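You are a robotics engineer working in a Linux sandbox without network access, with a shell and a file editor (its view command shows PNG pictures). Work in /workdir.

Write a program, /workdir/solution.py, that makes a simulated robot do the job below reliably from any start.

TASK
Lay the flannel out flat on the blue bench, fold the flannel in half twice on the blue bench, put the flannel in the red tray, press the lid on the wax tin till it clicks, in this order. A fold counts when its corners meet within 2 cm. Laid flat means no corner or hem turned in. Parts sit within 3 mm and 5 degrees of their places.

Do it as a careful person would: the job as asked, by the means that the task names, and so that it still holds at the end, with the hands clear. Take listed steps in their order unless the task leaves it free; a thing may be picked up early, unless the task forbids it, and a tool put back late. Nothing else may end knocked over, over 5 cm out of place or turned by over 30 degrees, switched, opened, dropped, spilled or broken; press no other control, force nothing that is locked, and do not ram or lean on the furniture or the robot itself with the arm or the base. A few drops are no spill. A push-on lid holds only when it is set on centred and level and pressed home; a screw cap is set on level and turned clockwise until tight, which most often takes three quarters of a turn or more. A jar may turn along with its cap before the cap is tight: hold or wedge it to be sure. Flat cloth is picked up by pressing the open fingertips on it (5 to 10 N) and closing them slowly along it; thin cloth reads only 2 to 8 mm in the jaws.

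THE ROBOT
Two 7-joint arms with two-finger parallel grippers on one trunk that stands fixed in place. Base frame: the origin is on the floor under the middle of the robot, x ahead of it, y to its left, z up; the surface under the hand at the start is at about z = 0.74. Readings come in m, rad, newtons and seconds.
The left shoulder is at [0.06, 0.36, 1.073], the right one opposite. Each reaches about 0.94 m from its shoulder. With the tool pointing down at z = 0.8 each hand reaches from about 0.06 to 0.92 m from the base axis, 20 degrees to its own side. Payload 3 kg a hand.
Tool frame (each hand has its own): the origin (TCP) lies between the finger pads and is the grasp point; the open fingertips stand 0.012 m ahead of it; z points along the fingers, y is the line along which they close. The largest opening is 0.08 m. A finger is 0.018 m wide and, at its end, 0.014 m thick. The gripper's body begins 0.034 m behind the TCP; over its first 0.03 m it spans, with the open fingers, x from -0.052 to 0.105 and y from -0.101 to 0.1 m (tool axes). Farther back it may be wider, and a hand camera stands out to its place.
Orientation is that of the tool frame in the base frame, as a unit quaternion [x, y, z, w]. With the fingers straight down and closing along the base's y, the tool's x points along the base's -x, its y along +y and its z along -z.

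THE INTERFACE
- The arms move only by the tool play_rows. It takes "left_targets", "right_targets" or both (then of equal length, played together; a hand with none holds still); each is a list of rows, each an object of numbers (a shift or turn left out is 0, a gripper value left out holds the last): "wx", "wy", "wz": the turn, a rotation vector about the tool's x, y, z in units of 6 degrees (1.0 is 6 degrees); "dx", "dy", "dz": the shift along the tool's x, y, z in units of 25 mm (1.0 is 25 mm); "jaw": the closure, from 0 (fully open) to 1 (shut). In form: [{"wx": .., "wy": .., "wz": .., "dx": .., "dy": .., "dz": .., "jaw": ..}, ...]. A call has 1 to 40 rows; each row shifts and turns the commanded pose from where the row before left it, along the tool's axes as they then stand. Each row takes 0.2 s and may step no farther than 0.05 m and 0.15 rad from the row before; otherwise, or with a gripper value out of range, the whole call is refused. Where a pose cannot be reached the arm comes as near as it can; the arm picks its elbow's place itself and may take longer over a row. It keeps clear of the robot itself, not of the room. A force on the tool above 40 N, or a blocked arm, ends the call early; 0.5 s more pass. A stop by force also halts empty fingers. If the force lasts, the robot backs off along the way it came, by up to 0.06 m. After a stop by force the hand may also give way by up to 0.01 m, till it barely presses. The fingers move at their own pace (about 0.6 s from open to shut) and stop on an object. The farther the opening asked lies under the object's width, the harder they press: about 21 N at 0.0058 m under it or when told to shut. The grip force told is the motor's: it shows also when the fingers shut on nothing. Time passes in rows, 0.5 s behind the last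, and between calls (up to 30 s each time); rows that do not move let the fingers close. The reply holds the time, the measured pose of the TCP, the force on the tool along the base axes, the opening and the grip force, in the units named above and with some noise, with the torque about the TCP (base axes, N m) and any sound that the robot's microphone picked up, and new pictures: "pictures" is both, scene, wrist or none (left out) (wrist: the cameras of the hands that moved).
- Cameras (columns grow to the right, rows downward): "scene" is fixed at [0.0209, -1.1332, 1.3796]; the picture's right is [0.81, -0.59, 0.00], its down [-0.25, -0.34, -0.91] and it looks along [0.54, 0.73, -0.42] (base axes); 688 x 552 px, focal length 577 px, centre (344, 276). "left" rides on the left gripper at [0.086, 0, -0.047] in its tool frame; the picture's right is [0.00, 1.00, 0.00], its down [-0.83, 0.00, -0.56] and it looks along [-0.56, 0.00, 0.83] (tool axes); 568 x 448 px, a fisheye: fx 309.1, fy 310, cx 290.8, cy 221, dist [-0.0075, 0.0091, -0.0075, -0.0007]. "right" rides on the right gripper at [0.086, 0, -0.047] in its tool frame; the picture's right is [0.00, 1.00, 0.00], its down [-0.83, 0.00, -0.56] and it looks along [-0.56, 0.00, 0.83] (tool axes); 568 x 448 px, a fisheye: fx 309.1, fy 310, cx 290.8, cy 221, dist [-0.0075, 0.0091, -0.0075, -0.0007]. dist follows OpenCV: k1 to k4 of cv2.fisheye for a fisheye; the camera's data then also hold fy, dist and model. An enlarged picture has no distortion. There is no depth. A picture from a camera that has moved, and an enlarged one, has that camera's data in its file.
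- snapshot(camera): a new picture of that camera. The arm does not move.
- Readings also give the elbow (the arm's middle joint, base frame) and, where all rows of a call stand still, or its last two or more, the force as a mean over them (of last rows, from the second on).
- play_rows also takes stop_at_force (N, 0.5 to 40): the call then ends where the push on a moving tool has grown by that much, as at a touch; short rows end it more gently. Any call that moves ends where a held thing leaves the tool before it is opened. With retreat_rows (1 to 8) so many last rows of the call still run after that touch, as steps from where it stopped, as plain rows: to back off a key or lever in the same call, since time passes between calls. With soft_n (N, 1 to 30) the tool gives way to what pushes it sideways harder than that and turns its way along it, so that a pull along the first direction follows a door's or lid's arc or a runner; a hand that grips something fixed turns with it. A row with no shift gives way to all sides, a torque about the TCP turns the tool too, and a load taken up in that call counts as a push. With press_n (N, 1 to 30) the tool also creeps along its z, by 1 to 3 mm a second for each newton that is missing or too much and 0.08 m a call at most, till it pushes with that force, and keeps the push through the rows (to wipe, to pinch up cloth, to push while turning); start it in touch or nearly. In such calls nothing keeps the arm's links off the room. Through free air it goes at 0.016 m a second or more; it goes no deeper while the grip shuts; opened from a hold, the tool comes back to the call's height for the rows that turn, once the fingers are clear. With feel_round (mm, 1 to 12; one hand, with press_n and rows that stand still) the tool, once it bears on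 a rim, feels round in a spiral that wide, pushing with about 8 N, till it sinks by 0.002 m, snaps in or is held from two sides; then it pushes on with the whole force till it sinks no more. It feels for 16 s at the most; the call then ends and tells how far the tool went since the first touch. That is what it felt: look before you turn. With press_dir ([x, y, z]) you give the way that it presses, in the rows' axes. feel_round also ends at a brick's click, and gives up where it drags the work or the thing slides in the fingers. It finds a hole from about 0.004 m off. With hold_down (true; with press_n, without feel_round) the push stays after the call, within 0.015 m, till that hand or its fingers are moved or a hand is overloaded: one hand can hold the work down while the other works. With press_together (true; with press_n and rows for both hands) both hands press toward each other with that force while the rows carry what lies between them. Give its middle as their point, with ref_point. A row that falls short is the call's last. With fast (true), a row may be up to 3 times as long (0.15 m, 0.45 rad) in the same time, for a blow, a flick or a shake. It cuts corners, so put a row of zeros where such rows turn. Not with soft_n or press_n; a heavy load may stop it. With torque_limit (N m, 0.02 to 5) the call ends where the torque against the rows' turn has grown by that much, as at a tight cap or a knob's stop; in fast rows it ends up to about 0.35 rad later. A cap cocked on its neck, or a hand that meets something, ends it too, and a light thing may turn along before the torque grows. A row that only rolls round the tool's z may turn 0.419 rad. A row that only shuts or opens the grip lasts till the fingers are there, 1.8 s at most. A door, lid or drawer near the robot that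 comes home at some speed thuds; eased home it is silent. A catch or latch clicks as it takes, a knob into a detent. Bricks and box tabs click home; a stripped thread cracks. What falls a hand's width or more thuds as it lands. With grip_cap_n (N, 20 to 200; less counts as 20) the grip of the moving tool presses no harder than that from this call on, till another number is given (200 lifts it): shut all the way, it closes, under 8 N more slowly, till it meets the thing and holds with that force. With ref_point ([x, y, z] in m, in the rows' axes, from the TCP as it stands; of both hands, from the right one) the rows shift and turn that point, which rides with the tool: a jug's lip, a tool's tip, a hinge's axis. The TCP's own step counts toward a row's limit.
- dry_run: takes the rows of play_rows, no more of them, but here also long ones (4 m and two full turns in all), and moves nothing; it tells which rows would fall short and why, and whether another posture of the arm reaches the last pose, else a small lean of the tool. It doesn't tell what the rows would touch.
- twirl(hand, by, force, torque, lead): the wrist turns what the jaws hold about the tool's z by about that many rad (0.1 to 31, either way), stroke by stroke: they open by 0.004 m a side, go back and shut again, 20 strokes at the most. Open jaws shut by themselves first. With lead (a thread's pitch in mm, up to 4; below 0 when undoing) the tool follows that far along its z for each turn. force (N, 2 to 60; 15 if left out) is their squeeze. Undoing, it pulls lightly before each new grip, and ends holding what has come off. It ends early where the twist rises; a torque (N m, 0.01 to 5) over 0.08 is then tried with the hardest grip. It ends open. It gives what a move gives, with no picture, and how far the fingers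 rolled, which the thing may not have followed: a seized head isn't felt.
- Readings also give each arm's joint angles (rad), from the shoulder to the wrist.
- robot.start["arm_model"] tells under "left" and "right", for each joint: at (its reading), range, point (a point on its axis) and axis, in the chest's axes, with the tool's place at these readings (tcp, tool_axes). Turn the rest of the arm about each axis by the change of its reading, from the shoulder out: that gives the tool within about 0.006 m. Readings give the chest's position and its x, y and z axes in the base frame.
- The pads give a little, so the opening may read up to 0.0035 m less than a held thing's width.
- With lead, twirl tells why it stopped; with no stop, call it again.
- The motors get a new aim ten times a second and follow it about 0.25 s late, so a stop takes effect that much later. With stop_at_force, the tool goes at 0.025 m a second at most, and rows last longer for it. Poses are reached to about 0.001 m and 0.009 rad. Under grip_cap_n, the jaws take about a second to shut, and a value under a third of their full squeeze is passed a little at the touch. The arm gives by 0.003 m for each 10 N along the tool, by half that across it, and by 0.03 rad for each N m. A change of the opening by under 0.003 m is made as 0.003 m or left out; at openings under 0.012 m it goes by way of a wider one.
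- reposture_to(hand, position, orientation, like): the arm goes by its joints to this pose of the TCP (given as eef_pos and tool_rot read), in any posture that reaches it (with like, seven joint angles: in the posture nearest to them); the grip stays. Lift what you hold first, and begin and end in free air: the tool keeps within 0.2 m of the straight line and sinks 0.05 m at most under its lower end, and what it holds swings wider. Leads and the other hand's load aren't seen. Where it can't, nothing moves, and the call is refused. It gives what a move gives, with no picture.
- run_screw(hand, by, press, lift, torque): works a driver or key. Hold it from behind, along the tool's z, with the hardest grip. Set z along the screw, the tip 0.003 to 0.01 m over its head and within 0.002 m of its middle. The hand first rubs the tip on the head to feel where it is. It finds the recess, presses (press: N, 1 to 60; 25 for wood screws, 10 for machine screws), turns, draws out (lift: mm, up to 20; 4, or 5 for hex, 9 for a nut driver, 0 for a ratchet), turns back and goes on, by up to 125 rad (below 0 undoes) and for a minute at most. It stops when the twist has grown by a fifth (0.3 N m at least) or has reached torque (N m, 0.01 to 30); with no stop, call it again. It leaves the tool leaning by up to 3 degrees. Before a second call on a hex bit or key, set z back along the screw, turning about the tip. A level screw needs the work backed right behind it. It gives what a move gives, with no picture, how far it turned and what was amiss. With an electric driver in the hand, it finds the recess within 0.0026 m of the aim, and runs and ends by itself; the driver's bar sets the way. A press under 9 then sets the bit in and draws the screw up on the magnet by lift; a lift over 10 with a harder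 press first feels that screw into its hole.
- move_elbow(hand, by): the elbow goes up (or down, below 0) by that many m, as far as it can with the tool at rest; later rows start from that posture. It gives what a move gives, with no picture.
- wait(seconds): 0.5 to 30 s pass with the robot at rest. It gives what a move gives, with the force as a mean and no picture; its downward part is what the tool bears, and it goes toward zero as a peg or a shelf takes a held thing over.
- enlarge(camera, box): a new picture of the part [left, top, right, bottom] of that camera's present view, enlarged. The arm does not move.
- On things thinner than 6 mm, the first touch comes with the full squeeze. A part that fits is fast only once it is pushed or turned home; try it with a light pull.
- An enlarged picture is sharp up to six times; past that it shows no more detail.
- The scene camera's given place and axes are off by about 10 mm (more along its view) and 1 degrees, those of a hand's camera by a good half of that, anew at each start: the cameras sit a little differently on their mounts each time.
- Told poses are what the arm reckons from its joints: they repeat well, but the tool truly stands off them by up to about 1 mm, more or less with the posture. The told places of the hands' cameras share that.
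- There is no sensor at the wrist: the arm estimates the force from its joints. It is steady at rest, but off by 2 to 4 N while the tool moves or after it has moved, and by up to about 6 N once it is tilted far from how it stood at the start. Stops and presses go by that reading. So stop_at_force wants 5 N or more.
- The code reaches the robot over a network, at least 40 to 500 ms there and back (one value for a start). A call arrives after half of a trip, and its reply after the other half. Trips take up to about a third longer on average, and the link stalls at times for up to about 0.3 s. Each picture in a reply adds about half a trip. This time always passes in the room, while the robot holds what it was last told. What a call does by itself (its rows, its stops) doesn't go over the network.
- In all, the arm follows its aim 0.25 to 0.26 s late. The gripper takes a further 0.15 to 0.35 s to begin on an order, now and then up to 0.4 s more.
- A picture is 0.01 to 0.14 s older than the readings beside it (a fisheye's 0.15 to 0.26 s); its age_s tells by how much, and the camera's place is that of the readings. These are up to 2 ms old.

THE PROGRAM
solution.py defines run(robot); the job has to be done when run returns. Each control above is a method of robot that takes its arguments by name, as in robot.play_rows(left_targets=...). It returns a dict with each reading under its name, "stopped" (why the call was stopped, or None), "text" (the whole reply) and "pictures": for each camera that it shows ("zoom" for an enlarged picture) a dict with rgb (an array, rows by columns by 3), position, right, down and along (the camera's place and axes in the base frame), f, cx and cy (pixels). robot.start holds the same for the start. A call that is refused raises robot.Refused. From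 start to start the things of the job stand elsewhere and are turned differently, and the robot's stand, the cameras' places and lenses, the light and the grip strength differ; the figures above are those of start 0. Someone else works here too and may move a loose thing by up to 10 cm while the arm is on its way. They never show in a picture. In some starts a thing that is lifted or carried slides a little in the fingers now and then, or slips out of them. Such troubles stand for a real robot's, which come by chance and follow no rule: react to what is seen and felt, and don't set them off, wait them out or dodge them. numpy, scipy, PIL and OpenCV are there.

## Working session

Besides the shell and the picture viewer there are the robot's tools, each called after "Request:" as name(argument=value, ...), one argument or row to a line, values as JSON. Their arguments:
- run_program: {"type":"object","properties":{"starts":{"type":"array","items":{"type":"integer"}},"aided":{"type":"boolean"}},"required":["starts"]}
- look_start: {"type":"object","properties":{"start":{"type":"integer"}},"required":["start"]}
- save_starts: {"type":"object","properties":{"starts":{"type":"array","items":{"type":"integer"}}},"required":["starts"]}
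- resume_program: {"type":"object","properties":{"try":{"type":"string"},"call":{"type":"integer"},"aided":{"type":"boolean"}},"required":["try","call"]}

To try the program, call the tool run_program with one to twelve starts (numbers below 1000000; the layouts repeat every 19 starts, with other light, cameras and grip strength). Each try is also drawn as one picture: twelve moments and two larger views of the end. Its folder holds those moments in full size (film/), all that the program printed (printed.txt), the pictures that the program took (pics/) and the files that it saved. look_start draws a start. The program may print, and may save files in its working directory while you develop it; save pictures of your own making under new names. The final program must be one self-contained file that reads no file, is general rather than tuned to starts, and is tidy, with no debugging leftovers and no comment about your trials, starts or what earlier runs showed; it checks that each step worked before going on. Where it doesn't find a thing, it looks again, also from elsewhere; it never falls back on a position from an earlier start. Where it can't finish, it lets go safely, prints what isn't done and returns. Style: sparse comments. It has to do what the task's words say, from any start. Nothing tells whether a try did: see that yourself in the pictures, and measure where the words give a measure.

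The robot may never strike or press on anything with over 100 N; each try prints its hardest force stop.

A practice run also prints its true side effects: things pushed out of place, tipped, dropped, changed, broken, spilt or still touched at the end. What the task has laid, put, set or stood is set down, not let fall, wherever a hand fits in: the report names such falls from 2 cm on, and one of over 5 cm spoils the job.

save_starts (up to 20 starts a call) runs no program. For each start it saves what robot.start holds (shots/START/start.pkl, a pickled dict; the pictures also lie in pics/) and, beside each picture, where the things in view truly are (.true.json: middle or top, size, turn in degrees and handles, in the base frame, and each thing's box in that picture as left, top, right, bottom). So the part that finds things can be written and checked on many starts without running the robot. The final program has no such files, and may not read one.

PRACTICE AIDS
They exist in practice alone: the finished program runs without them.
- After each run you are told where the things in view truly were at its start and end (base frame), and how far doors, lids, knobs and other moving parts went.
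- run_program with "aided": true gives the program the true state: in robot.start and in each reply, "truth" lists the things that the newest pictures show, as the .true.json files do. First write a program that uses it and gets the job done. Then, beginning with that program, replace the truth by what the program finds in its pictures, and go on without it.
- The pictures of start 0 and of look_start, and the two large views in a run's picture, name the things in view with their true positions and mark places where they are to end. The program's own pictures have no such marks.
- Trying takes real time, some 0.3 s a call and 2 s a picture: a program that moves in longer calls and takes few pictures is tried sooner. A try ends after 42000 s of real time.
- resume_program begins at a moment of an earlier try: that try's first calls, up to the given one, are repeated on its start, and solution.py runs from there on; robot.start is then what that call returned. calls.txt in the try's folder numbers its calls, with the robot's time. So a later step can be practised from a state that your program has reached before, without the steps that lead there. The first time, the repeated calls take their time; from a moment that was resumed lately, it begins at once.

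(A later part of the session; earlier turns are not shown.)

View /workdir/tmp/m.png

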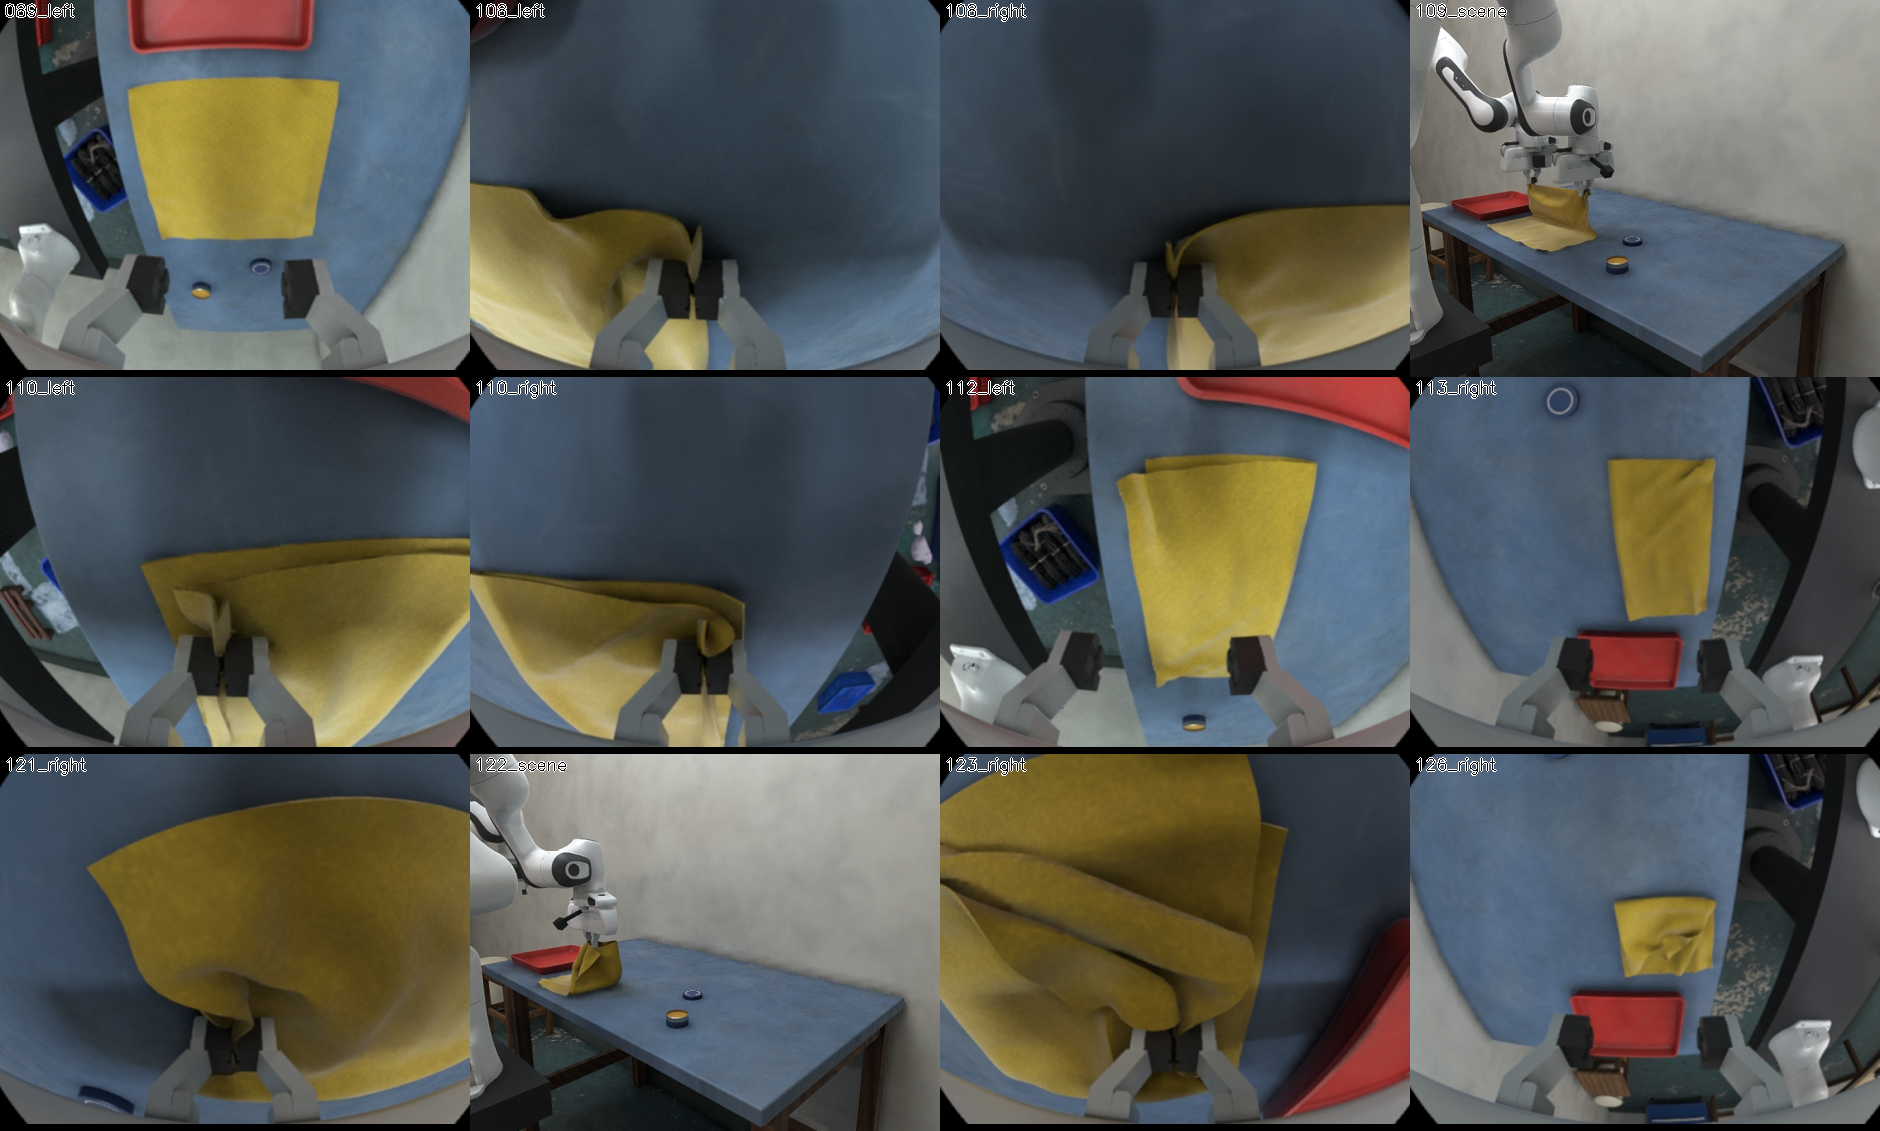

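```bash
cd /workdir; ls; ls src dev; wc -l src/* dev/*.py; cat src/a_core.py
```

```text
__pycache__
dev
mont.py
pics
runs
shots
solution.py
src
start0
tmp
dev:
build.sh
col.py
cor.py
dm.py
e1.py
e2.py
e3.py
e4.py
e5.py
ex.py
fa.py
fake.py
fakebot.py
fk.sh
l1.py
lay.py
lg.sh
lib0.py
log.txt
m1.py
m2.py
p1.py
p2.py
q1.py
show.py
t1.py
t2.py
t3.py
t4.py
t5.py
t6.py
t7.py
t8.py
t9.py
tl.py
tv.py
vis.py
which.py
x1.py
x2.py
x3.py
x4.py
xl.py
zc.py

src:
a_core.py
b_vis.py
c_find.py
d_plan.py
e_job.py
f_lid.py
   286 src/a_core.py
   164 src/b_vis.py
   212 src/c_find.py
   184 src/d_plan.py
   414 src/e_job.py
   143 src/f_lid.py
    84 dev/col.py
    65 dev/cor.py
    12 dev/dm.py
    19 dev/e1.py
    15 dev/e2.py
    33 dev/e3.py
    15 dev/e4.py
    36 dev/e5.py
    56 dev/ex.py
    15 dev/fa.py
    18 dev/fake.py
    77 dev/fakebot.py
    38 dev/l1.py
    21 dev/lay.py
   107 dev/lib0.py
    13 dev/m1.py
    12 dev/m2.py
    18 dev/p1.py
    23 dev/p2.py
    23 dev/q1.py
     6 dev/show.py
    15 dev/t1.py
    24 dev/t2.py
    26 dev/t3.py
    14 dev/t4.py
    22 dev/t5.py
    15 dev/t6.py
    10 dev/t7.py
     5 dev/t8.py
    16 dev/t9.py
     9 dev/tl.py
    18 dev/tv.py
    71 dev/vis.py
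     6 dev/which.py
    35 dev/x1.py
    17 dev/x2.py
    19 dev/x3.py
    23 dev/x4.py
    68 dev/xl.py
    17 dev/zc.py
  2539 total
"""Spread a flannel, fold it twice, put it in the tray and press the lid on the wax tin."""
import cv2
import numpy as np
from scipy.ndimage import gaussian_filter1d, maximum_filter1d
from scipy.optimize import least_squares
from scipy.spatial.transform import Rotation
import time, pickle  # DBG
LOG = open('log.txt', 'a')  # DBG
def log(*a): print(*a, file=LOG, flush=True)  # DBG
np.set_printoptions(precision=4, suppress=True, linewidth=200, legacy='1.25')  # DBG

HANDS = ('left', 'right')
SIDE = {'left': 1, 'right': -1}
SHOULDER = {'left': np.array([0.06, 0.36, 1.073]), 'right': np.array([0.06, -0.36, 1.073])}

BENCH, BENCH_DEPTH = 0.74, 0.675
TOUCH = BENCH + 0.014
CLOTH = 0.33
PINCH, GATHER = 0.045, 0.021
TRAY_RIM, TRAY_FLOOR, TRAY_SIZE = 0.03, 0.004, 0.245
TIN_HEIGHT, TIN_RADIUS = 0.027, 0.026
LID_HEIGHT, LID_RADIUS, LID_RING = 0.012, 0.028, 0.019


class GiveUp(Exception):
    pass


class Mishap(Exception):
    """A step went wrong; the robot has to let go and look again."""


# ---------------------------------------------------------------- geometry

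def norm(v):
    return np.linalg.norm(v, axis=-1)


def unit(v):
    v = np.asarray(v, float)
    return v / (norm(v)[..., None] + 1e-12)


def cross(a, b):
    return a[..., 0] * b[..., 1] - a[..., 1] * b[..., 0]


def heading(degrees):
    a = np.radians(degrees)
    return np.stack([np.cos(a), np.sin(a)], -1)


def bearing(v):
    return np.degrees(np.arctan2(v[..., 1], v[..., 0]))


def wrap(angle, period=360.0):
    return (angle + period / 2) % period - period / 2


def fit_line(points):
    """Middle, direction (from first to last) and scatter of points."""
    middle = points.mean(0)
    _, s, vt = np.linalg.svd(points - middle, full_matrices=False)
    return middle, vt[0] * np.sign(vt[0] @ (points[-1] - points[0])), s[1] / np.sqrt(len(points))


def meet(a, b):
    return a[0] + a[1] * cross(b[0] - a[0], b[1]) / (cross(a[1], b[1]) + 1e-9)


def to_segment(p, a, b):
    t = np.clip(((p - a) * (b - a)).sum(-1) / (((b - a) ** 2).sum(-1) + 1e-12), 0, 1)
    return norm(p - a - t[..., None] * (b - a))


# ---------------------------------------------------------------- arms

def pose(xy, z, yaw, lean=0.0):
    """Fingers down, or leaning ahead; at yaw 0 they close along y with the camera on the robot's side."""
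    return np.array([xy[0], xy[1], z, yaw, lean], float)


def attitude(p):
    return Rotation.from_euler('YZY', [-p[4], p[3], 180], degrees=True)


def spare_reach(hand, xy, z, lean=0.0):
    """How much farther the wrist could go from the shoulder, or toward it."""
    pointing = np.array([np.sin(np.radians(lean)), 0, -np.cos(np.radians(lean))])
    v = np.concatenate([xy, np.full(xy.shape[:-1] + (1,), z)], -1) - 0.207 * pointing - SHOULDER[hand]
    along = v @ pointing
    stretch = np.hypot(norm(v - along[..., None] * pointing) - 0.088, along)
    return np.minimum(0.715 - stretch, stretch - 0.195)


def easy_yaw(hand, xy):
    """The yaw in the middle of the wrist's range."""
    return bearing(xy - SHOULDER[hand][:2]) - 45 * SIDE[hand]


def yaw_ok(hand, p):
    return abs(p[3] - easy_yaw(hand, p[:2])) <= 145


def leaning(hand, p):
    """The pose, leaning as far as the arm needs to reach it; less is allowed near the bench."""
    leans = np.outer(np.arange(0, np.interp(p[2], [TOUCH + 0.01, TOUCH + 0.13], [1, 41]), 2), [1, -1]).ravel()
    return np.r_[p[:4], max(leans, key=lambda lean: min(spare_reach(hand, p[:2], p[2], lean), 0.015))]


def body_gap(a, b):
    """The gap between two grippers' bodies and cameras, seen from above."""
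    def boxes(p):
        x, y = -heading(p[3]), heading(p[3] + 90)
        return [p[:2] + np.array([u * x + v * y for u in us for v in (-w, w)])
                for us, w in (((-0.052, 0.04), 0.102), ((0.0, 0.11), 0.04))]
    axes = heading(np.array([a[3], a[3] + 90, b[3], b[3] + 90])).T
    return min(np.maximum((p @ axes).min(0) - (q @ axes).max(0), (q @ axes).min(0) - (p @ axes).max(0)).max()
               for p in boxes(a) for q in boxes(b))


def arm_gap(left, right):
    """The least distance from one hand to the other arm, seen from above; below 0 where the arms cross."""
    sl, sr = (SHOULDER[h][:2] for h in HANDS)
    gap = np.minimum(to_segment(left, sr, right), to_segment(right, sl, left))
    return np.where((cross(right - sr, left - sr) > 0) | (cross(left - sl, right - sl) < 0), gap, -gap)


class Pair:
    """Two hands as one frame: middle, turn (0: the left hand lies along +y), span and each hand's yaw in it."""

    def __init__(self, middle, turn, span, yaws):
        self.middle, self.turn, self.span, self.yaws = np.array(middle[:2], float), turn, span, np.array(yaws, float)

    @classmethod
    def of(cls, left, right):
        turn = wrap(bearing(left[:2] - right[:2]) - 90)
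        return cls((left[:2] + right[:2]) / 2, turn, norm(left[:2] - right[:2]), [left[3] - turn, right[3] - turn])

    def but(self, **changes):
        return Pair(**{**vars(self), **changes})

    def slack(self):
        """How much cloth the two pinches draw from between the hands."""
        return GATHER * np.abs(np.cos(np.radians(self.yaws))).sum()

    def gap(self):
        return body_gap(*self.at(0).values())

    def like(self, other):
        return all(norm(a[:2] - b[:2]) < 0.02 and abs(a[3] - b[3]) < 20 for a, b in zip(self.at(0).values(), other.at(0).values()))

    def toward(self, other, share):
        return Pair(**{k: v + (vars(other)[k] - v) * share for k, v in vars(self).items()})

    def at(self, z):
        return {h: pose(self.middle + SIDE[h] * self.span / 2 * heading(self.turn + 90), z, self.turn + yaw)
                for h, yaw in zip(HANDS, self.yaws)}

    def clear(self):
        left, right = self.at(0).values()
        return self.gap() > 0.01 and arm_gap(left[:2], right[:2]) > 0.128 and yaw_ok('left', left) and yaw_ok('right', right)

    def sweep(self, other, z, other_z):
        """Poses on the way to another pair."""
        turns = np.abs(other.turn - self.turn + np.r_[0, other.yaws - self.yaws])
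        shifts = [norm(a[:3] - b[:3]) for a, b in zip(self.at(z).values(), other.at(other_z).values())]
        n = int(max(turns.max() / 8, max(shifts) / 0.043)) + 1
        return [self.toward(other, k / n).at(z + (other_z - z) * k / n) for k in range(1, n + 1)]


class Arms:
    def __init__(self, robot):
        self.robot = robot
        self.state = dict(robot.start)
        self.clicked = False
        self.count = 0  # DBG

    def call(self, name, **arguments):
        t = time.time()  # DBG
        reply = getattr(self.robot, name)(**arguments)
        self.state.update(reply)
        self.clicked |= any(sound in reply['text'] for sound in ('heard: snap', 'heard: click'))
        self.count += 1  # DBG
        s = self.state  # DBG
        log(f"#{self.count} {name} t={s['t']} real={time.time() - t:.1f} stop={str(reply.get('stopped'))[:150]}", *[f"{h[0]}:{self.pose(h)} F{s[h + '_contact_force']} w{s[h + '_grip_width']} g{s[h + '_gripper_force']}" for h in HANDS], *[np.round(s[h + '_joint angles'], 1) for h in HANDS if reply['pictures'] or name == 'reposture_to'])  # DBG
        [log('    TRUE', o['own_corners'], o['lies_open'], o['top_z']) for o in reply.get('truth') or [] if o['name'] == 'flannel' and reply['pictures']]  # DBG
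        [log('    TEXT', l[:300]) for l in reply['text'].splitlines() if any(w in l for w in ('sound', 'click', 'thud', 'heard', 'felt', 'short', 'slid'))]  # DBG
        self.truth = {**getattr(self, 'truth', {}), **{o['name']: o for o in reply.get('truth') or []}}  # DBG
        return reply

    def place(self, hand):
        return np.array(self.state[hand + '_eef_pos'], float)

    def rotation(self, hand):
        return Rotation.from_quat(self.state[hand + '_tool_rot'])

    def width(self, hand):
        return self.state[hand + '_grip_width']

    def force(self, hand):
        return np.array(self.state[hand + '_contact_force'], float)

    def pose(self, hand):
        pointing = self.rotation(hand).apply([0, 0, 1])
        lean = np.degrees(np.arctan2(pointing[0], -pointing[2]))
        closing = (Rotation.from_euler('y', lean, degrees=True) * self.rotation(hand)).apply([0, 1, 0])
        easy = easy_yaw(hand, self.place(hand)[:2])
        return np.r_[self.place(hand), wrap(bearing(closing) - 90 - easy) + easy, lean]

    def pair(self):
        return Pair.of(*map(self.pose, HANDS))

    def height(self):
        return np.mean([self.place(h)[2] for h in HANDS])

    def rows(self, path, step=0.047, twist=8.3):
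        """Rows for each hand along a list of {hand: pose}."""
        last = {h: self.pose(h) for h in path[0]}
        at = {h: (self.place(h), self.rotation(h)) for h in last}
        rows = {h: [] for h in last}
        for goal in path:
            n = max(max(norm(goal[h][:3] - last[h][:3]) / step, norm(goal[h][3:] - last[h][3:]) / twist) for h in last)
            n = max(1, int(np.ceil(n)))
            for h in last:
                for k in range(1, n + 1):
                    p = last[h] + (goal[h] - last[h]) * k / n
                    back = at[h][1].inv()
                    shift = back.apply(p[:3] - at[h][0]) / 0.025
                    turn = (back * attitude(p)).as_rotvec(degrees=True) / 6
                    turn *= min(1, 1.03 * twist / 6 / (norm(turn) + 1e-9))
                    rows[h].append(dict(zip(('dx', 'dy', 'dz', 'wx', 'wy', 'wz'), map(float, (*shift, *turn)))))
                    at[h] = (p[:3], at[h][1] * Rotation.from_rotvec(turn * 6, degrees=True))
            last = goal
        return rows

    def play(self, rows, pictures=None, **options):
        n = len(next(iter(rows.values())))
        for first in range(0, n, 40):
            if pictures and first + 40 >= n:
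                options['pictures'] = pictures
            reply = self.call('play_rows', **{h + '_targets': r[first:first + 40] for h, r in rows.items()}, **options)
            if reply['stopped']:
                break
        return reply

    def move(self, *path, step=0.047, opening=None, rest=0, **options):
        """Goes along a list of {hand: pose}; the reply counts as stopped where the hands fell short."""
        rows = self.rows([{h: leaning(h, p) for h, p in goal.items()} for goal in path], step)
        for r in rows.values():
            r += [dict(dx=0.0) for _ in range(rest)]
            if opening is not None:
                r[0]['jaw'] = closure(opening)
        reply = self.play(rows, **options)
        if not reply['stopped'] and max(norm(self.place(h) - p[:3]) for h, p in path[-1].items()) > 0.015:
            reply = {**reply, 'stopped': 'an arm fell short'}
        return reply

    def can(self, *path):
        """Whether the arms would get along a path."""
        path = path[::-(len(path) // 36 + 1)][::-1]
        rows = self.rows([{h: leaning(h, p) for h, p in goal.items()} for goal in path], 1.0, 170)
        reply = self.robot.dry_run(**{h + '_targets': r for h, r in rows.items()})
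        self.count += 1  # DBG
        log(f'#{self.count} dry', len(path), reply['text'][:230].replace('\n', ' | '))  # DBG
        return 'fall short' not in reply['text']

    def elbows_out(self):
        """Turns the shoulders outward, which keeps the forearms apart; the hands stay where they are."""
        for hand in HANDS:
            angles = np.array(self.state[hand + '_joint angles'], float)
            turn = -SIDE[hand] * np.radians(bearing(self.place(hand) - SHOULDER[hand])) - 0.8 - angles[0]
            if abs(turn) > 0.3:
                self.call('reposture_to', hand=hand, position=self.place(hand).tolist(), orientation=self.rotation(hand).as_quat().tolist(),
                          like=(angles + [turn, 0, -turn, 0, 0, 0, 0]).tolist())

    def stay(self, hands, rows, **options):
        return self.play({h: [dict(dx=0.0)] * rows for h in hands}, **options)

    def jaws(self, hands, opening, **options):
        return self.play({h: [dict(jaw=closure(opening))] for h in hands}, **options)


def closure(opening):
    return float(1 - opening / 0.08)
```

```bash
cd /workdir; cat src/e_job.py
```

```text
# ---------------------------------------------------------------- looking round

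LOOK = 1.08
HOVER = 0.84


class Cell:
    """The robot at its bench: moves the empty hands about and keeps track of what stands where."""

    def __init__(self, robot):
        self.arms = Arms(robot)
        self.mounts = dict.fromkeys(HANDS)
        self.bench = None
        self.spot = np.array([0.55, -0.11])

    def views(self, reply):
        return [View(reply['pictures'][h], h, self.mounts[h]) for h in HANDS if h in reply['pictures']]

    def route(self, pair, z):
        """The empty hands' way to a pair, by way of a wider span where they would meet."""
        now, height = self.arms.pair(), self.arms.height()
        path, safe = [], max(height, HOVER)
        if min(self.arms.place(h)[2] for h in HANDS) < HOVER - 0.01:
            path.append(now.at(safe))
        direct = now.sweep(pair, safe, z)
        if min(body_gap(*poses.values()) for poses in direct) > min(0.02, pair.gap() - 0.001):
            return path + direct
        first, second = (p.but(span=max(p.span, 0.27)) for p in (now, pair))
        return path + now.sweep(first, safe, safe) + first.sweep(second, safe, z) + second.sweep(pair, z, z)

    def look(self, pair, z=LOOK):
        reply = self.arms.move(*self.route(pair, z), rest=1, opening=PINCH, pictures='wrist')
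        return self.views(reply if reply['pictures'] else self.arms.stay(HANDS, 1, pictures='wrist'))

    def begin(self):
        views = self.views(self.arms.state)
        views += self.look(Pair([0.40, -0.1], 0, 0.56, [0, 0]), 1.12)
        views += self.look(Pair(self.spot, 0, 0.3, [-90, 90]))
        self.mounts = calibrate(views)
        self.bench = Bench(near_edge(views[2:], BENCH)[0] + 0.008)
        self.bench.update(views[2:])
        self.find_things()
        log('BENCH', self.bench.edge, self.bench.tray, self.bench.tin, self.bench.lid)  # DBG
        pickle.dump((self.mounts, BENCH, self.bench.edge, self.bench.tray, self.bench.tin, self.bench.lid), open('cal.pkl', 'wb'))  # DBG

    def find_things(self):
        bench = self.bench
        for x, y in ((0.40, -0.1), (0.55, -0.15), (0.45, 0.0), (0.5, -0.25)):
            if all(thing is not None for thing in (bench.tray, bench.tin, bench.lid)):
                return
            bench.update(self.look(Pair([x, y], 0, 0.6, [0, 0]), 1.14))
        if bench.tray is None:
            raise GiveUp('the tray is not to be seen')

    def survey(self, thickness=0.002):
        """The flannel as it lies, seen whole from above."""
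        for shift in ((0, 0), (0, 0), (0, 0.15), (0, -0.3), (-0.12, 0.15), (0.2, 0)):
            self.spot = np.clip(self.spot + shift, [0.4, -0.3], [0.62, 0.25])
            views = self.look(Pair(self.spot, 0, 0.3, [-90, 90]))
            self.bench.update(views)
            if self.bench.tray is None:
                self.find_things()
            cloth = Cloth(views, BENCH + thickness)
            if cloth.area > 0.003:
                self.spot = cloth.middle
                if cloth.whole:
                    return cloth
        raise GiveUp('the flannel is not to be seen whole')


# ---------------------------------------------------------------- the flannel

LOOSE, FLAT, HALF, QUARTER, STOWED = range(-1, 4)
RIM, HEM, WHOLE_HEM = range(3)


class Flannel:
    def __init__(self, cell):
        self.cell, self.arms, self.bench = cell, cell.arms, cell.bench
        self.stage = LOOSE
        self.last_hold = self.last_line = None
        self.may_repeat = self.stuck = False
        self.missed = []

    # Handling

    def touch_down(self, poses, force):
        """Lowers the fingertips to the poses' places and presses till they sink no farther."""
        arms = self.arms
        arms.move(poses, step=0.005, stop_at_force=9)
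        for _ in range(6):
            before = {h: arms.place(h)[2] for h in poses}
            arms.stay(poses, 3, press_n=force)
            if all(z - arms.place(h)[2] < 0.0006 and arms.force(h)[2] > 0.4 * force for h, z in before.items()):
                break

    def slide(self, pair, force):
        """Slides the pressed fingertips, and the cloth under them, to a pair's place."""
        shifts = {h: np.r_[p[:2] - self.arms.place(h)[:2], 0] for h, p in pair.at(0).items()}
        n = int(max(map(norm, shifts.values())) / 0.005)
        if n:
            steps = {h: self.arms.rotation(h).inv().apply(shift) / 0.025 / n for h, shift in shifts.items()}
            self.arms.play({h: [dict(dx=float(d[0]), dy=float(d[1]))] * n for h, d in steps.items()}, press_n=force)

    def narrowed(self, pair):
        """The pair drawn in by as much as its pinches will take up."""
        return pair.but(span=pair.span - min(pair.slack(), max(pair.gap() - 0.014, 0)))

    def approach(self, pair):
        return self.cell.route(pair, HOVER) + [pair.at(TOUCH), self.narrowed(pair).at(TOUCH)]

    def pinch(self, pair, cloth, hands=HANDS):
        """Presses the open fingertips on the cloth and closes them along it."""
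        arms = self.arms
        if not cloth.still_there(self.cell.look(pair, HOVER), 0.015 if self.stage == LOOSE else 0.007):
            raise Mishap('the flannel has moved')
        spots = {h: pair.at(0)[h][:2] for h in hands}
        reply = arms.move(*({h: pair.at(TOUCH + z)[h] for h in hands} for z in (0.04, 0.02, 0.012)))
        if not reply['stopped']:
            self.touch_down({h: pair.at(TOUCH)[h] for h in hands}, 7)
        if reply['stopped'] or max(arms.place(h)[2] for h in hands) > TOUCH + 0.018:
            self.missed += spots.values()
            raise Mishap('something is in the way of the fingers')
        if len(hands) == 2:
            pair = self.narrowed(pair)
            self.slide(pair, 7)
        arms.jaws(hands, 0, grip_cap_n=30)
        arms.move({h: pair.at(TOUCH + 0.025)[h] for h in hands})
        weak = [h for h in hands if arms.state[h + '_gripper_force'] < 15]
        if weak:
            arms.jaws(weak, 0, grip_cap_n=40)
        empty = [h for h in hands if h not in self.holding()]
        if empty:
            self.missed += [spots[h] for h in empty]
            raise Mishap('a pinch has missed')
        return pair

    def holding(self):
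        return [h for h in HANDS if 0.0012 < self.arms.width(h) < 0.03]

    def carry(self, *path, **options):
        reply = self.arms.move(*path, **options)
        if len(self.holding()) < 2:
            raise Mishap('a hand has lost the flannel')
        if reply['stopped'] and 'stop_at_force' not in options:
            raise Mishap(reply['stopped'])
        return reply

    def tighten(self, pair, z):
        """Widens the span till the cloth is taut; returns the pair at which it just is."""
        self.carry(pair.but(span=0.45).at(z), step=0.005, stop_at_force=6)
        left, right = (self.arms.force(h)[:2] @ heading(pair.turn + 90) for h in HANDS)
        pull = max(right - left, 0) / 2
        log('TAUT', self.arms.pair().span, pull, 'was', pair.span)  # DBG
        return pair.but(span=max(self.arms.pair().span - 0.003 - min(pull / 700, 0.02), pair.span - 0.004))

    def track(self, end, way, profile):
        """(pair, z) on the way to a pair's place; the profile lists (distance to go, height)."""
        return [(end.but(middle=end.middle - way * heading(end.turn) * d), TOUCH + z) for d, z in profile]

    def path(self, pair, z, track):
        return pair.sweep(track[0][0], z, track[0][1]) + [p.at(z) for p, z in track[1:]]

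    def lay(self, track, step):
        """Drags the hanging cloth down along a track."""
        self.carry(*self.path(self.arms.pair(), self.arms.height(), track[:1]), rest=3, pictures='both')
        self.carry(*(p.at(z) for p, z in track[1:]), step=step)

    def smooth_out(self, pair):
        """Lets go with the fingertips pressed down and slides them on, which draws the pinched ridges flat."""
        self.touch_down(self.arms.pair().at(TOUCH), 5)
        self.arms.jaws(HANDS, PINCH)
        self.slide(pair, 5)

    def set_down(self):
        """Lays what the hands still hold on a free part of the bench."""
        arms, held = self.arms, self.holding()
        now = arms.pair()

        def poses(pair, z):
            return {h: pair.at(z if h in held else max(z, HOVER))[h] for h in HANDS}

        if held and min(arms.place(h)[2] for h in held) < TOUCH + 0.045:
            arms.move({h: np.r_[arms.place(h)[:2], TOUCH + 0.012, arms.pose(h)[3], 0] for h in held}, stop_at_force=12)
        elif held:
            span = min(now.span, 0.28) if len(held) == 2 else 0.28
            sites = self.bench.sites(now.but(span=span), (0.33, 0.3), [0], [1], [(0.15, 0.1), (0.15, -0.1)])
            if not sites:
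                raise GiveUp('no room within reach on the bench')
            end = sites[0][0]
            self.cell.spot = end.middle - [0.13, 0]
            end = end.but(middle=end.middle - [0.03, np.mean([SIDE[h] for h in held]) * span / 2])
            top, low, last = self.track(end, 1, [(0.23, 0.45), (0.02, 0.04), (0, 0.018)])
            arms.move(now.at(top[1]), *now.sweep(top[0], top[1], top[1]), rest=2)
            arms.move(poses(*low), poses(*last), step=0.035)
            self.last_hold = self.last_line = None
        if min(map(arms.width, HANDS)) < PINCH - 0.005:
            arms.jaws(HANDS, PINCH)

    # Spreading

    def fresh(self, spot):
        return all(norm(spot - miss) > 0.018 for miss in self.missed[-6:])

    def holds(self, cloth):
        """Holds as (kind, grasp, other grasp), the best first."""
        found = [(merit - 1, RIM, a, b) for merit, a, b in rim_holds(cloth)]
        if cloth.area > 0.4 * CLOTH ** 2:
            found += [(merit, WHOLE_HEM if merit > 0.85 else HEM, a, b) for merit, a, b in hem_holds(cloth)]
        ranked = []
        for merit, kind, a, b in found:
            # The edge that was held last may be a fold; the one that hung free is a hem.
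            again = self.last_line is not None and max(to_segment(g[0], *self.last_line) for g in (a, b)) < 0.06
            repeat = self.may_repeat and kind == WHOLE_HEM and cloth.area > 0.88 * CLOTH ** 2
            if self.fresh(a[0]) and self.fresh(b[0]) and (repeat or not again):
                ranked.append((merit - 0.25 * again, kind, again, a, b))
        return [hold[1:] for hold in sorted(ranked, key=lambda hold: -hold[0])]

    def choose_hold(self, cloth):
        """The best pair to pinch with that the arms can take, its kind and whether it was held last."""
        tried = []
        for kind, again, a, b in self.holds(cloth):
            pair = self.bench.fitting(cloth, a, b)
            if pair is None or len(tried) > 12 or any(pair.like(other) for other in tried):
                continue
            if self.arms.can(*self.approach(pair), self.narrowed(pair).at(TOUCH + 0.22)):
                log('HOLD', ('rim', 'hem', 'whole')[kind], 'again' * bool(again), a, b, pair.turn, pair.span, pair.yaws)  # DBG
                return pair, kind, again
            tried.append(pair)
        return None, None, False

    def shake_out(self, cloth):
        """Lifts the flannel with one hand, so that it falls open, and lays it down anew."""
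        sharp = [t.point for t in sorted(cloth.tips, key=lambda t: t.angle)][:1] or [cloth.middle]
        grasps = [grasp for _, grasp in rim_grasps(cloth) if self.fresh(grasp[0])]
        for spot, closing in sorted(grasps, key=lambda grasp: norm(grasp[0] - sharp[0])):
            for hand in sorted(HANDS, key=lambda h: -spare_reach(h, spot, TOUCH)):
                yaws = [wrap(bearing(closing) - 90 + 70 * SIDE[h], 180) - 70 * SIDE[h] if h == hand else -90 * SIDE[h] for h in HANDS]
                pair = Pair(spot - [0, SIDE[hand] * 0.14], 0, 0.28, yaws)
                if spare_reach(hand, spot, TOUCH) > 0 and self.bench.fingers_fit(pair.at(0)[hand]) and pair.clear():
                    self.draw(cloth, pair)  # DBG
                    log('HOLD shake', hand)  # DBG
                    self.pinch(pair, cloth, [hand])
                    self.arms.move(pair.at(TOUCH + 0.2))
                    self.stuck = False
                    return self.set_down()
        raise GiveUp('the flannel is out of reach')

    def spreading_track(self, end, way, over_edge):
        """Draws the hanging cloth over the bench's edge, or else lets it touch down with the longest run-up."""
        across = abs(np.sin(np.radians(end.yaws))).min()
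        last = 0.02 + (GATHER + 0.01) * across
        landing = [(last + 0.02 - 0.028 * across, 0.035), (last, 0.008)]
        to_edge = (end.middle[0] - self.bench.edge + abs(heading(end.turn)[1]) * end.span / 2) / heading(end.turn)[0]
        if over_edge:
            gap = to_edge + 0.05
            return self.track(end, way, [(gap, 0.37), (gap, 0.25), (gap, 0.14), (gap - 0.05, 0.12), (gap - 0.15, 0.075)] + landing)
        for run_up in np.arange(0.48 if way < 0 else min(0.44, to_edge + 0.01), 0.2, -0.01):
            track = self.track(end, way, [(run_up, 0.325), (0.3 * run_up + 0.7 * last, 0.125)] + landing)
            if self.bench.in_reach(track[0][0].at(track[0][1])):
                break
        return track

    def spread(self, cloth):
        """Lifts the flannel with both hands, pulls it taut and lays it out behind them."""
        pair, kind, again = (None, None, False) if self.stuck else self.choose_hold(cloth)
        if pair is None:
            return self.shake_out(cloth)
        self.draw(cloth, pair)  # DBG
        # A hem is laid down with the same face up, or it would be turned over.
        way = 1 if kind == RIM else -int(np.sign((cloth.middle - pair.middle) @ heading(pair.turn)))
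        over_edge = way > 0 and (kind != RIM or cloth.area > 0.62 * CLOTH ** 2)
        pair = self.pinch(pair, cloth)
        high = TOUCH + 0.37
        lifted = pair.but(middle=(pair.middle + cloth.middle) / 2)
        level = pair.but(middle=[0.55, -0.1], turn=0)
        self.carry(pair.at(TOUCH + 0.06), lifted.at(TOUCH + 0.22), *lifted.sweep(level, TOUCH + 0.3, high))
        level = self.tighten(level, high)
        lead = BESIDE + GATHER * abs(np.sin(np.radians(pair.yaws))).min()
        trailing = [(CLOTH - lead - BESIDE, s * 0.13) for s in (1, -1)]
        for end, _ in (site for span in np.arange(level.span, 0.12, -0.04) for site in self.bench.sites(
                level.but(span=span), (CLOTH, CLOTH), [0, 4, -4, 8, -8, 13, -13, 19, -19], [way], trailing, lead, 0.12)):
            track = self.spreading_track(end, way, over_edge)
            if self.arms.can(*self.path(level, high, track)):
                break
        else:
            raise Mishap('no room to spread the flannel')
        log('LAY way', way, 'edge' * bool(over_edge), end.middle, end.turn, 'from', track[0][0].middle)  # DBG
        self.lay(track, 0.03)
        if kind == RIM:
            self.arms.jaws(HANDS, PINCH)
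        else:
            self.smooth_out(end.but(span=end.span + end.slack() + 0.006))
        self.cell.spot = end.middle - way * heading(end.turn) * 0.15
        self.last_hold, self.last_line = kind, [p[:2] for p in end.at(0).values()]
        self.may_repeat = kind == WHOLE_HEM and not again
        self.missed = []

    # Folding

    def plan_fold(self, cloth, corners):
        """The pair on the piece's middle line and the track along which it is laid down."""
        middles = (corners + np.roll(corners, -1, 0)) / 2
        half = CLOTH / 2
        if self.stage == FLAT:
            lines, width, inner_bend = [middles[::2], middles[1::2]], CLOTH, 0.003
            turns, ways = [70, 78, 62, 86, -70, -78, -62], [1, -1]
            then = [(half - 2 * BESIDE, 0), (0, 0)]
        else:
            lines, width, inner_bend = [middles[::2]], half, 0.005
            turns, ways = [0, -10, 10, -20, 20, -30, 30], [-1]
            then = [(0.03, s * (half / 2 - BESIDE)) for s in (1, -1)]
        for a, b in sorted(lines, key=lambda line: abs(line[0, 0] - line[1, 0])):
            inward, across = unit(b - a) * BESIDE, heading(bearing(b - a) + 90)
            pair = self.bench.fitting(cloth, (a + inward, across), (b - inward, across))
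            for end, way in self.bench.sites(pair, (half, width), turns, ways, then) if pair else ():
                # The half that comes to lie on top takes the inner bend, so it is given less.
                start = pair.but(middle=pair.middle - way * heading(pair.turn) * inner_bend)
                track = self.track(end, way, [(0.215, 0.185), (0.19, 0.15), (0.14, 0.11), (0.015, 0.016), (0, 0.009)])
                path = self.approach(start) + [start.at(TOUCH + 0.21)] + self.path(start, TOUCH + 0.21, track)
                if self.bench.in_reach(track[0][0].at(track[0][1])) and self.arms.can(*path):
                    return start, track
        return None, None

    def fold(self, cloth, corners):
        """Lifts the piece by its middle line, so that both halves hang together, and lays it down."""
        pair, track = self.plan_fold(cloth, corners)
        if pair is None:
            self.stage, self.stuck = LOOSE, self.stage > FLAT
            return self.spread(cloth)
        self.draw(cloth, pair)  # DBG
        log('HOLD fold', self.stage, pair.middle, pair.turn, 'to', track[-1][0].middle, track[-1][0].turn)  # DBG
        self.pinch(pair, cloth)
        self.carry(pair.at(TOUCH + 0.21), step=0.035)
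        self.lay(track, 0.02)
        self.arms.jaws(HANDS, 0.04)
        self.cell.spot = (track[0][0].middle + 2 * track[-1][0].middle) / 3
        self.last_hold = self.last_line = None

    def stow(self, cloth, corners):
        """Carries the folded flannel into the tray by the edge nearest the robot."""
        self.bench.tray = None
        self.cell.find_things()
        k = np.argmin((corners + np.roll(corners, -1, 0))[:, 0])
        a, b, c, d = np.roll(corners, -k, 0)
        along, across = unit(b - a), unit(c + d - a - b)
        pair = self.bench.fitting(cloth, *((p + along * shift + across * (BEYOND + 0.004), across) for p, shift in ((a, BESIDE), (b, -BESIDE))))
        if pair is None:
            raise GiveUp('the folded flannel is out of reach')
        self.draw(cloth, pair)  # DBG
        log('HOLD stow', pair.middle, pair.turn)  # DBG
        self.pinch(pair, cloth)
        self.carry(pair.but(middle=pair.middle + heading(pair.turn) * 0.05).at(TOUCH + 0.18), step=0.03)
        tray, turn = self.bench.tray
        above = pair.but(middle=tray, turn=turn)
        views = self.cell.views(self.carry(*self.arms.pair().sweep(above, TOUCH + 0.18, TOUCH + 0.2), rest=2, pictures='both'))
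        *seen, share = self.bench.find_tray(views)
        if share > 0.35 and norm(seen[0] - tray) > 0.02:
            tray, turn = self.bench.tray = tuple(seen)
        end = pair.but(middle=tray - heading(turn) * (CLOTH / 4 - BEYOND - 0.004), turn=turn)
        self.lay(self.track(end, -1, [(0.145, 0.16), (0.14, 0.125), (0.12, 0.095), (0.025, 0.035), (GATHER, 0.02)]), 0.015)
        self.smooth_out(end)
        self.cell.spot = tray

    def assess(self, cloth):
        """How far the flannel has come, and its corners."""
        in_tray = self.bench.to_tray(cloth.line).max() < -0.003
        for stage in sorted({FLAT, max(self.stage, FLAT), self.stage + 1}, reverse=True):
            corners = folded(cloth, min(stage, QUARTER))
            if corners is not None and in_tray == (stage == STOWED) and corners[:, 0].min() > self.bench.edge - 0.003:
                return stage, corners
        return LOOSE, None

    def do(self):
        for _ in range(MOST):
            cloth = self.cell.survey(0.002 * max(1, self.stage + 2))
            before = self.stage
            self.stage, corners = self.assess(cloth)
            log('STAGE', self.stage, 'call', self.arms.count, 'area %.2f' % (cloth.area / CLOTH ** 2))  # DBG
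            if self.stage == STOWED:
                self.draw(cloth)  # DBG
                return
            if CYCLE: self.stage = LOOSE  # DBG
            # Where the hem that was held came up double, or a fold is off, the layers have to be parted.
            self.stuck |= self.stage == LOOSE and (self.last_hold in (HEM, WHOLE_HEM) or before > LOOSE) and cloth.area < 0.62 * CLOTH ** 2
            if self.stuck and before > LOOSE: break  # DBG
            self.last_hold = None
            try:
                if self.stage == LOOSE:
                    self.spread(cloth)
                elif self.stage == QUARTER:
                    self.stow(cloth, corners)
                else:
                    self.fold(cloth, corners)
            except Mishap as mishap:
                log('MISHAP', mishap)  # DBG
                self.set_down()
        cloth = self.cell.survey(); self.draw(cloth); folded(cloth, 0)  # DBG
        raise GiveUp('the flannel would not come right')

    def draw(self, cloth, pair=None):  # DBG
        self.drawn = getattr(self, 'drawn', 0) + 1  # DBG
        g = Grid([0.25, -0.48 + 0.17 * (self.stage == STOWED)], [0.9, 0.25 + 0.17 * (self.stage == STOWED)], 0.0013)  # DBG
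        v = cloth.views[0]  # DBG
        im = g.warp(v, cloth.z, v.rgb)[0][..., ::-1].copy()  # DBG
        at = lambda p: tuple(int(round(a)) for a in g.cell(p))  # DBG
        [cv2.circle(im, at(p), 0, (0, 0, 0)) for p in cloth.line[::4]]  # DBG
        [cv2.putText(im, '%d' % t.angle, at(t.point), 0, 0.45, (0, 255, 0) if t.square else (255, 255, 255)) for t in cloth.tips]  # DBG
        [cv2.line(im, *map(at, fingertips(p)), (0, 0, 255) if h == 'right' else (255, 0, 0), 2) for h, p in (pair.at(0).items() if pair else [])]  # DBG
        [cv2.drawMarker(im, at(np.array(p)), (255, 0, 255), cv2.MARKER_CROSS, 7) for p in self.arms.truth.get('flannel', {}).get('own_corners', [])]  # DBG
        cv2.imwrite('d%02d_%03d.png' % (self.drawn, self.arms.count), im)  # DBG
        log('STATE', self.drawn, 'call', self.arms.count, 'area %.2f' % (cloth.area / CLOTH ** 2), [(round(t.angle), round(t.blunt * 1e3, 1), round(t.wavy * 1e3, 2), t.square and (cloth.hem(t, -1), cloth.hem(t, 1))) for t in cloth.tips])  # DBG
```

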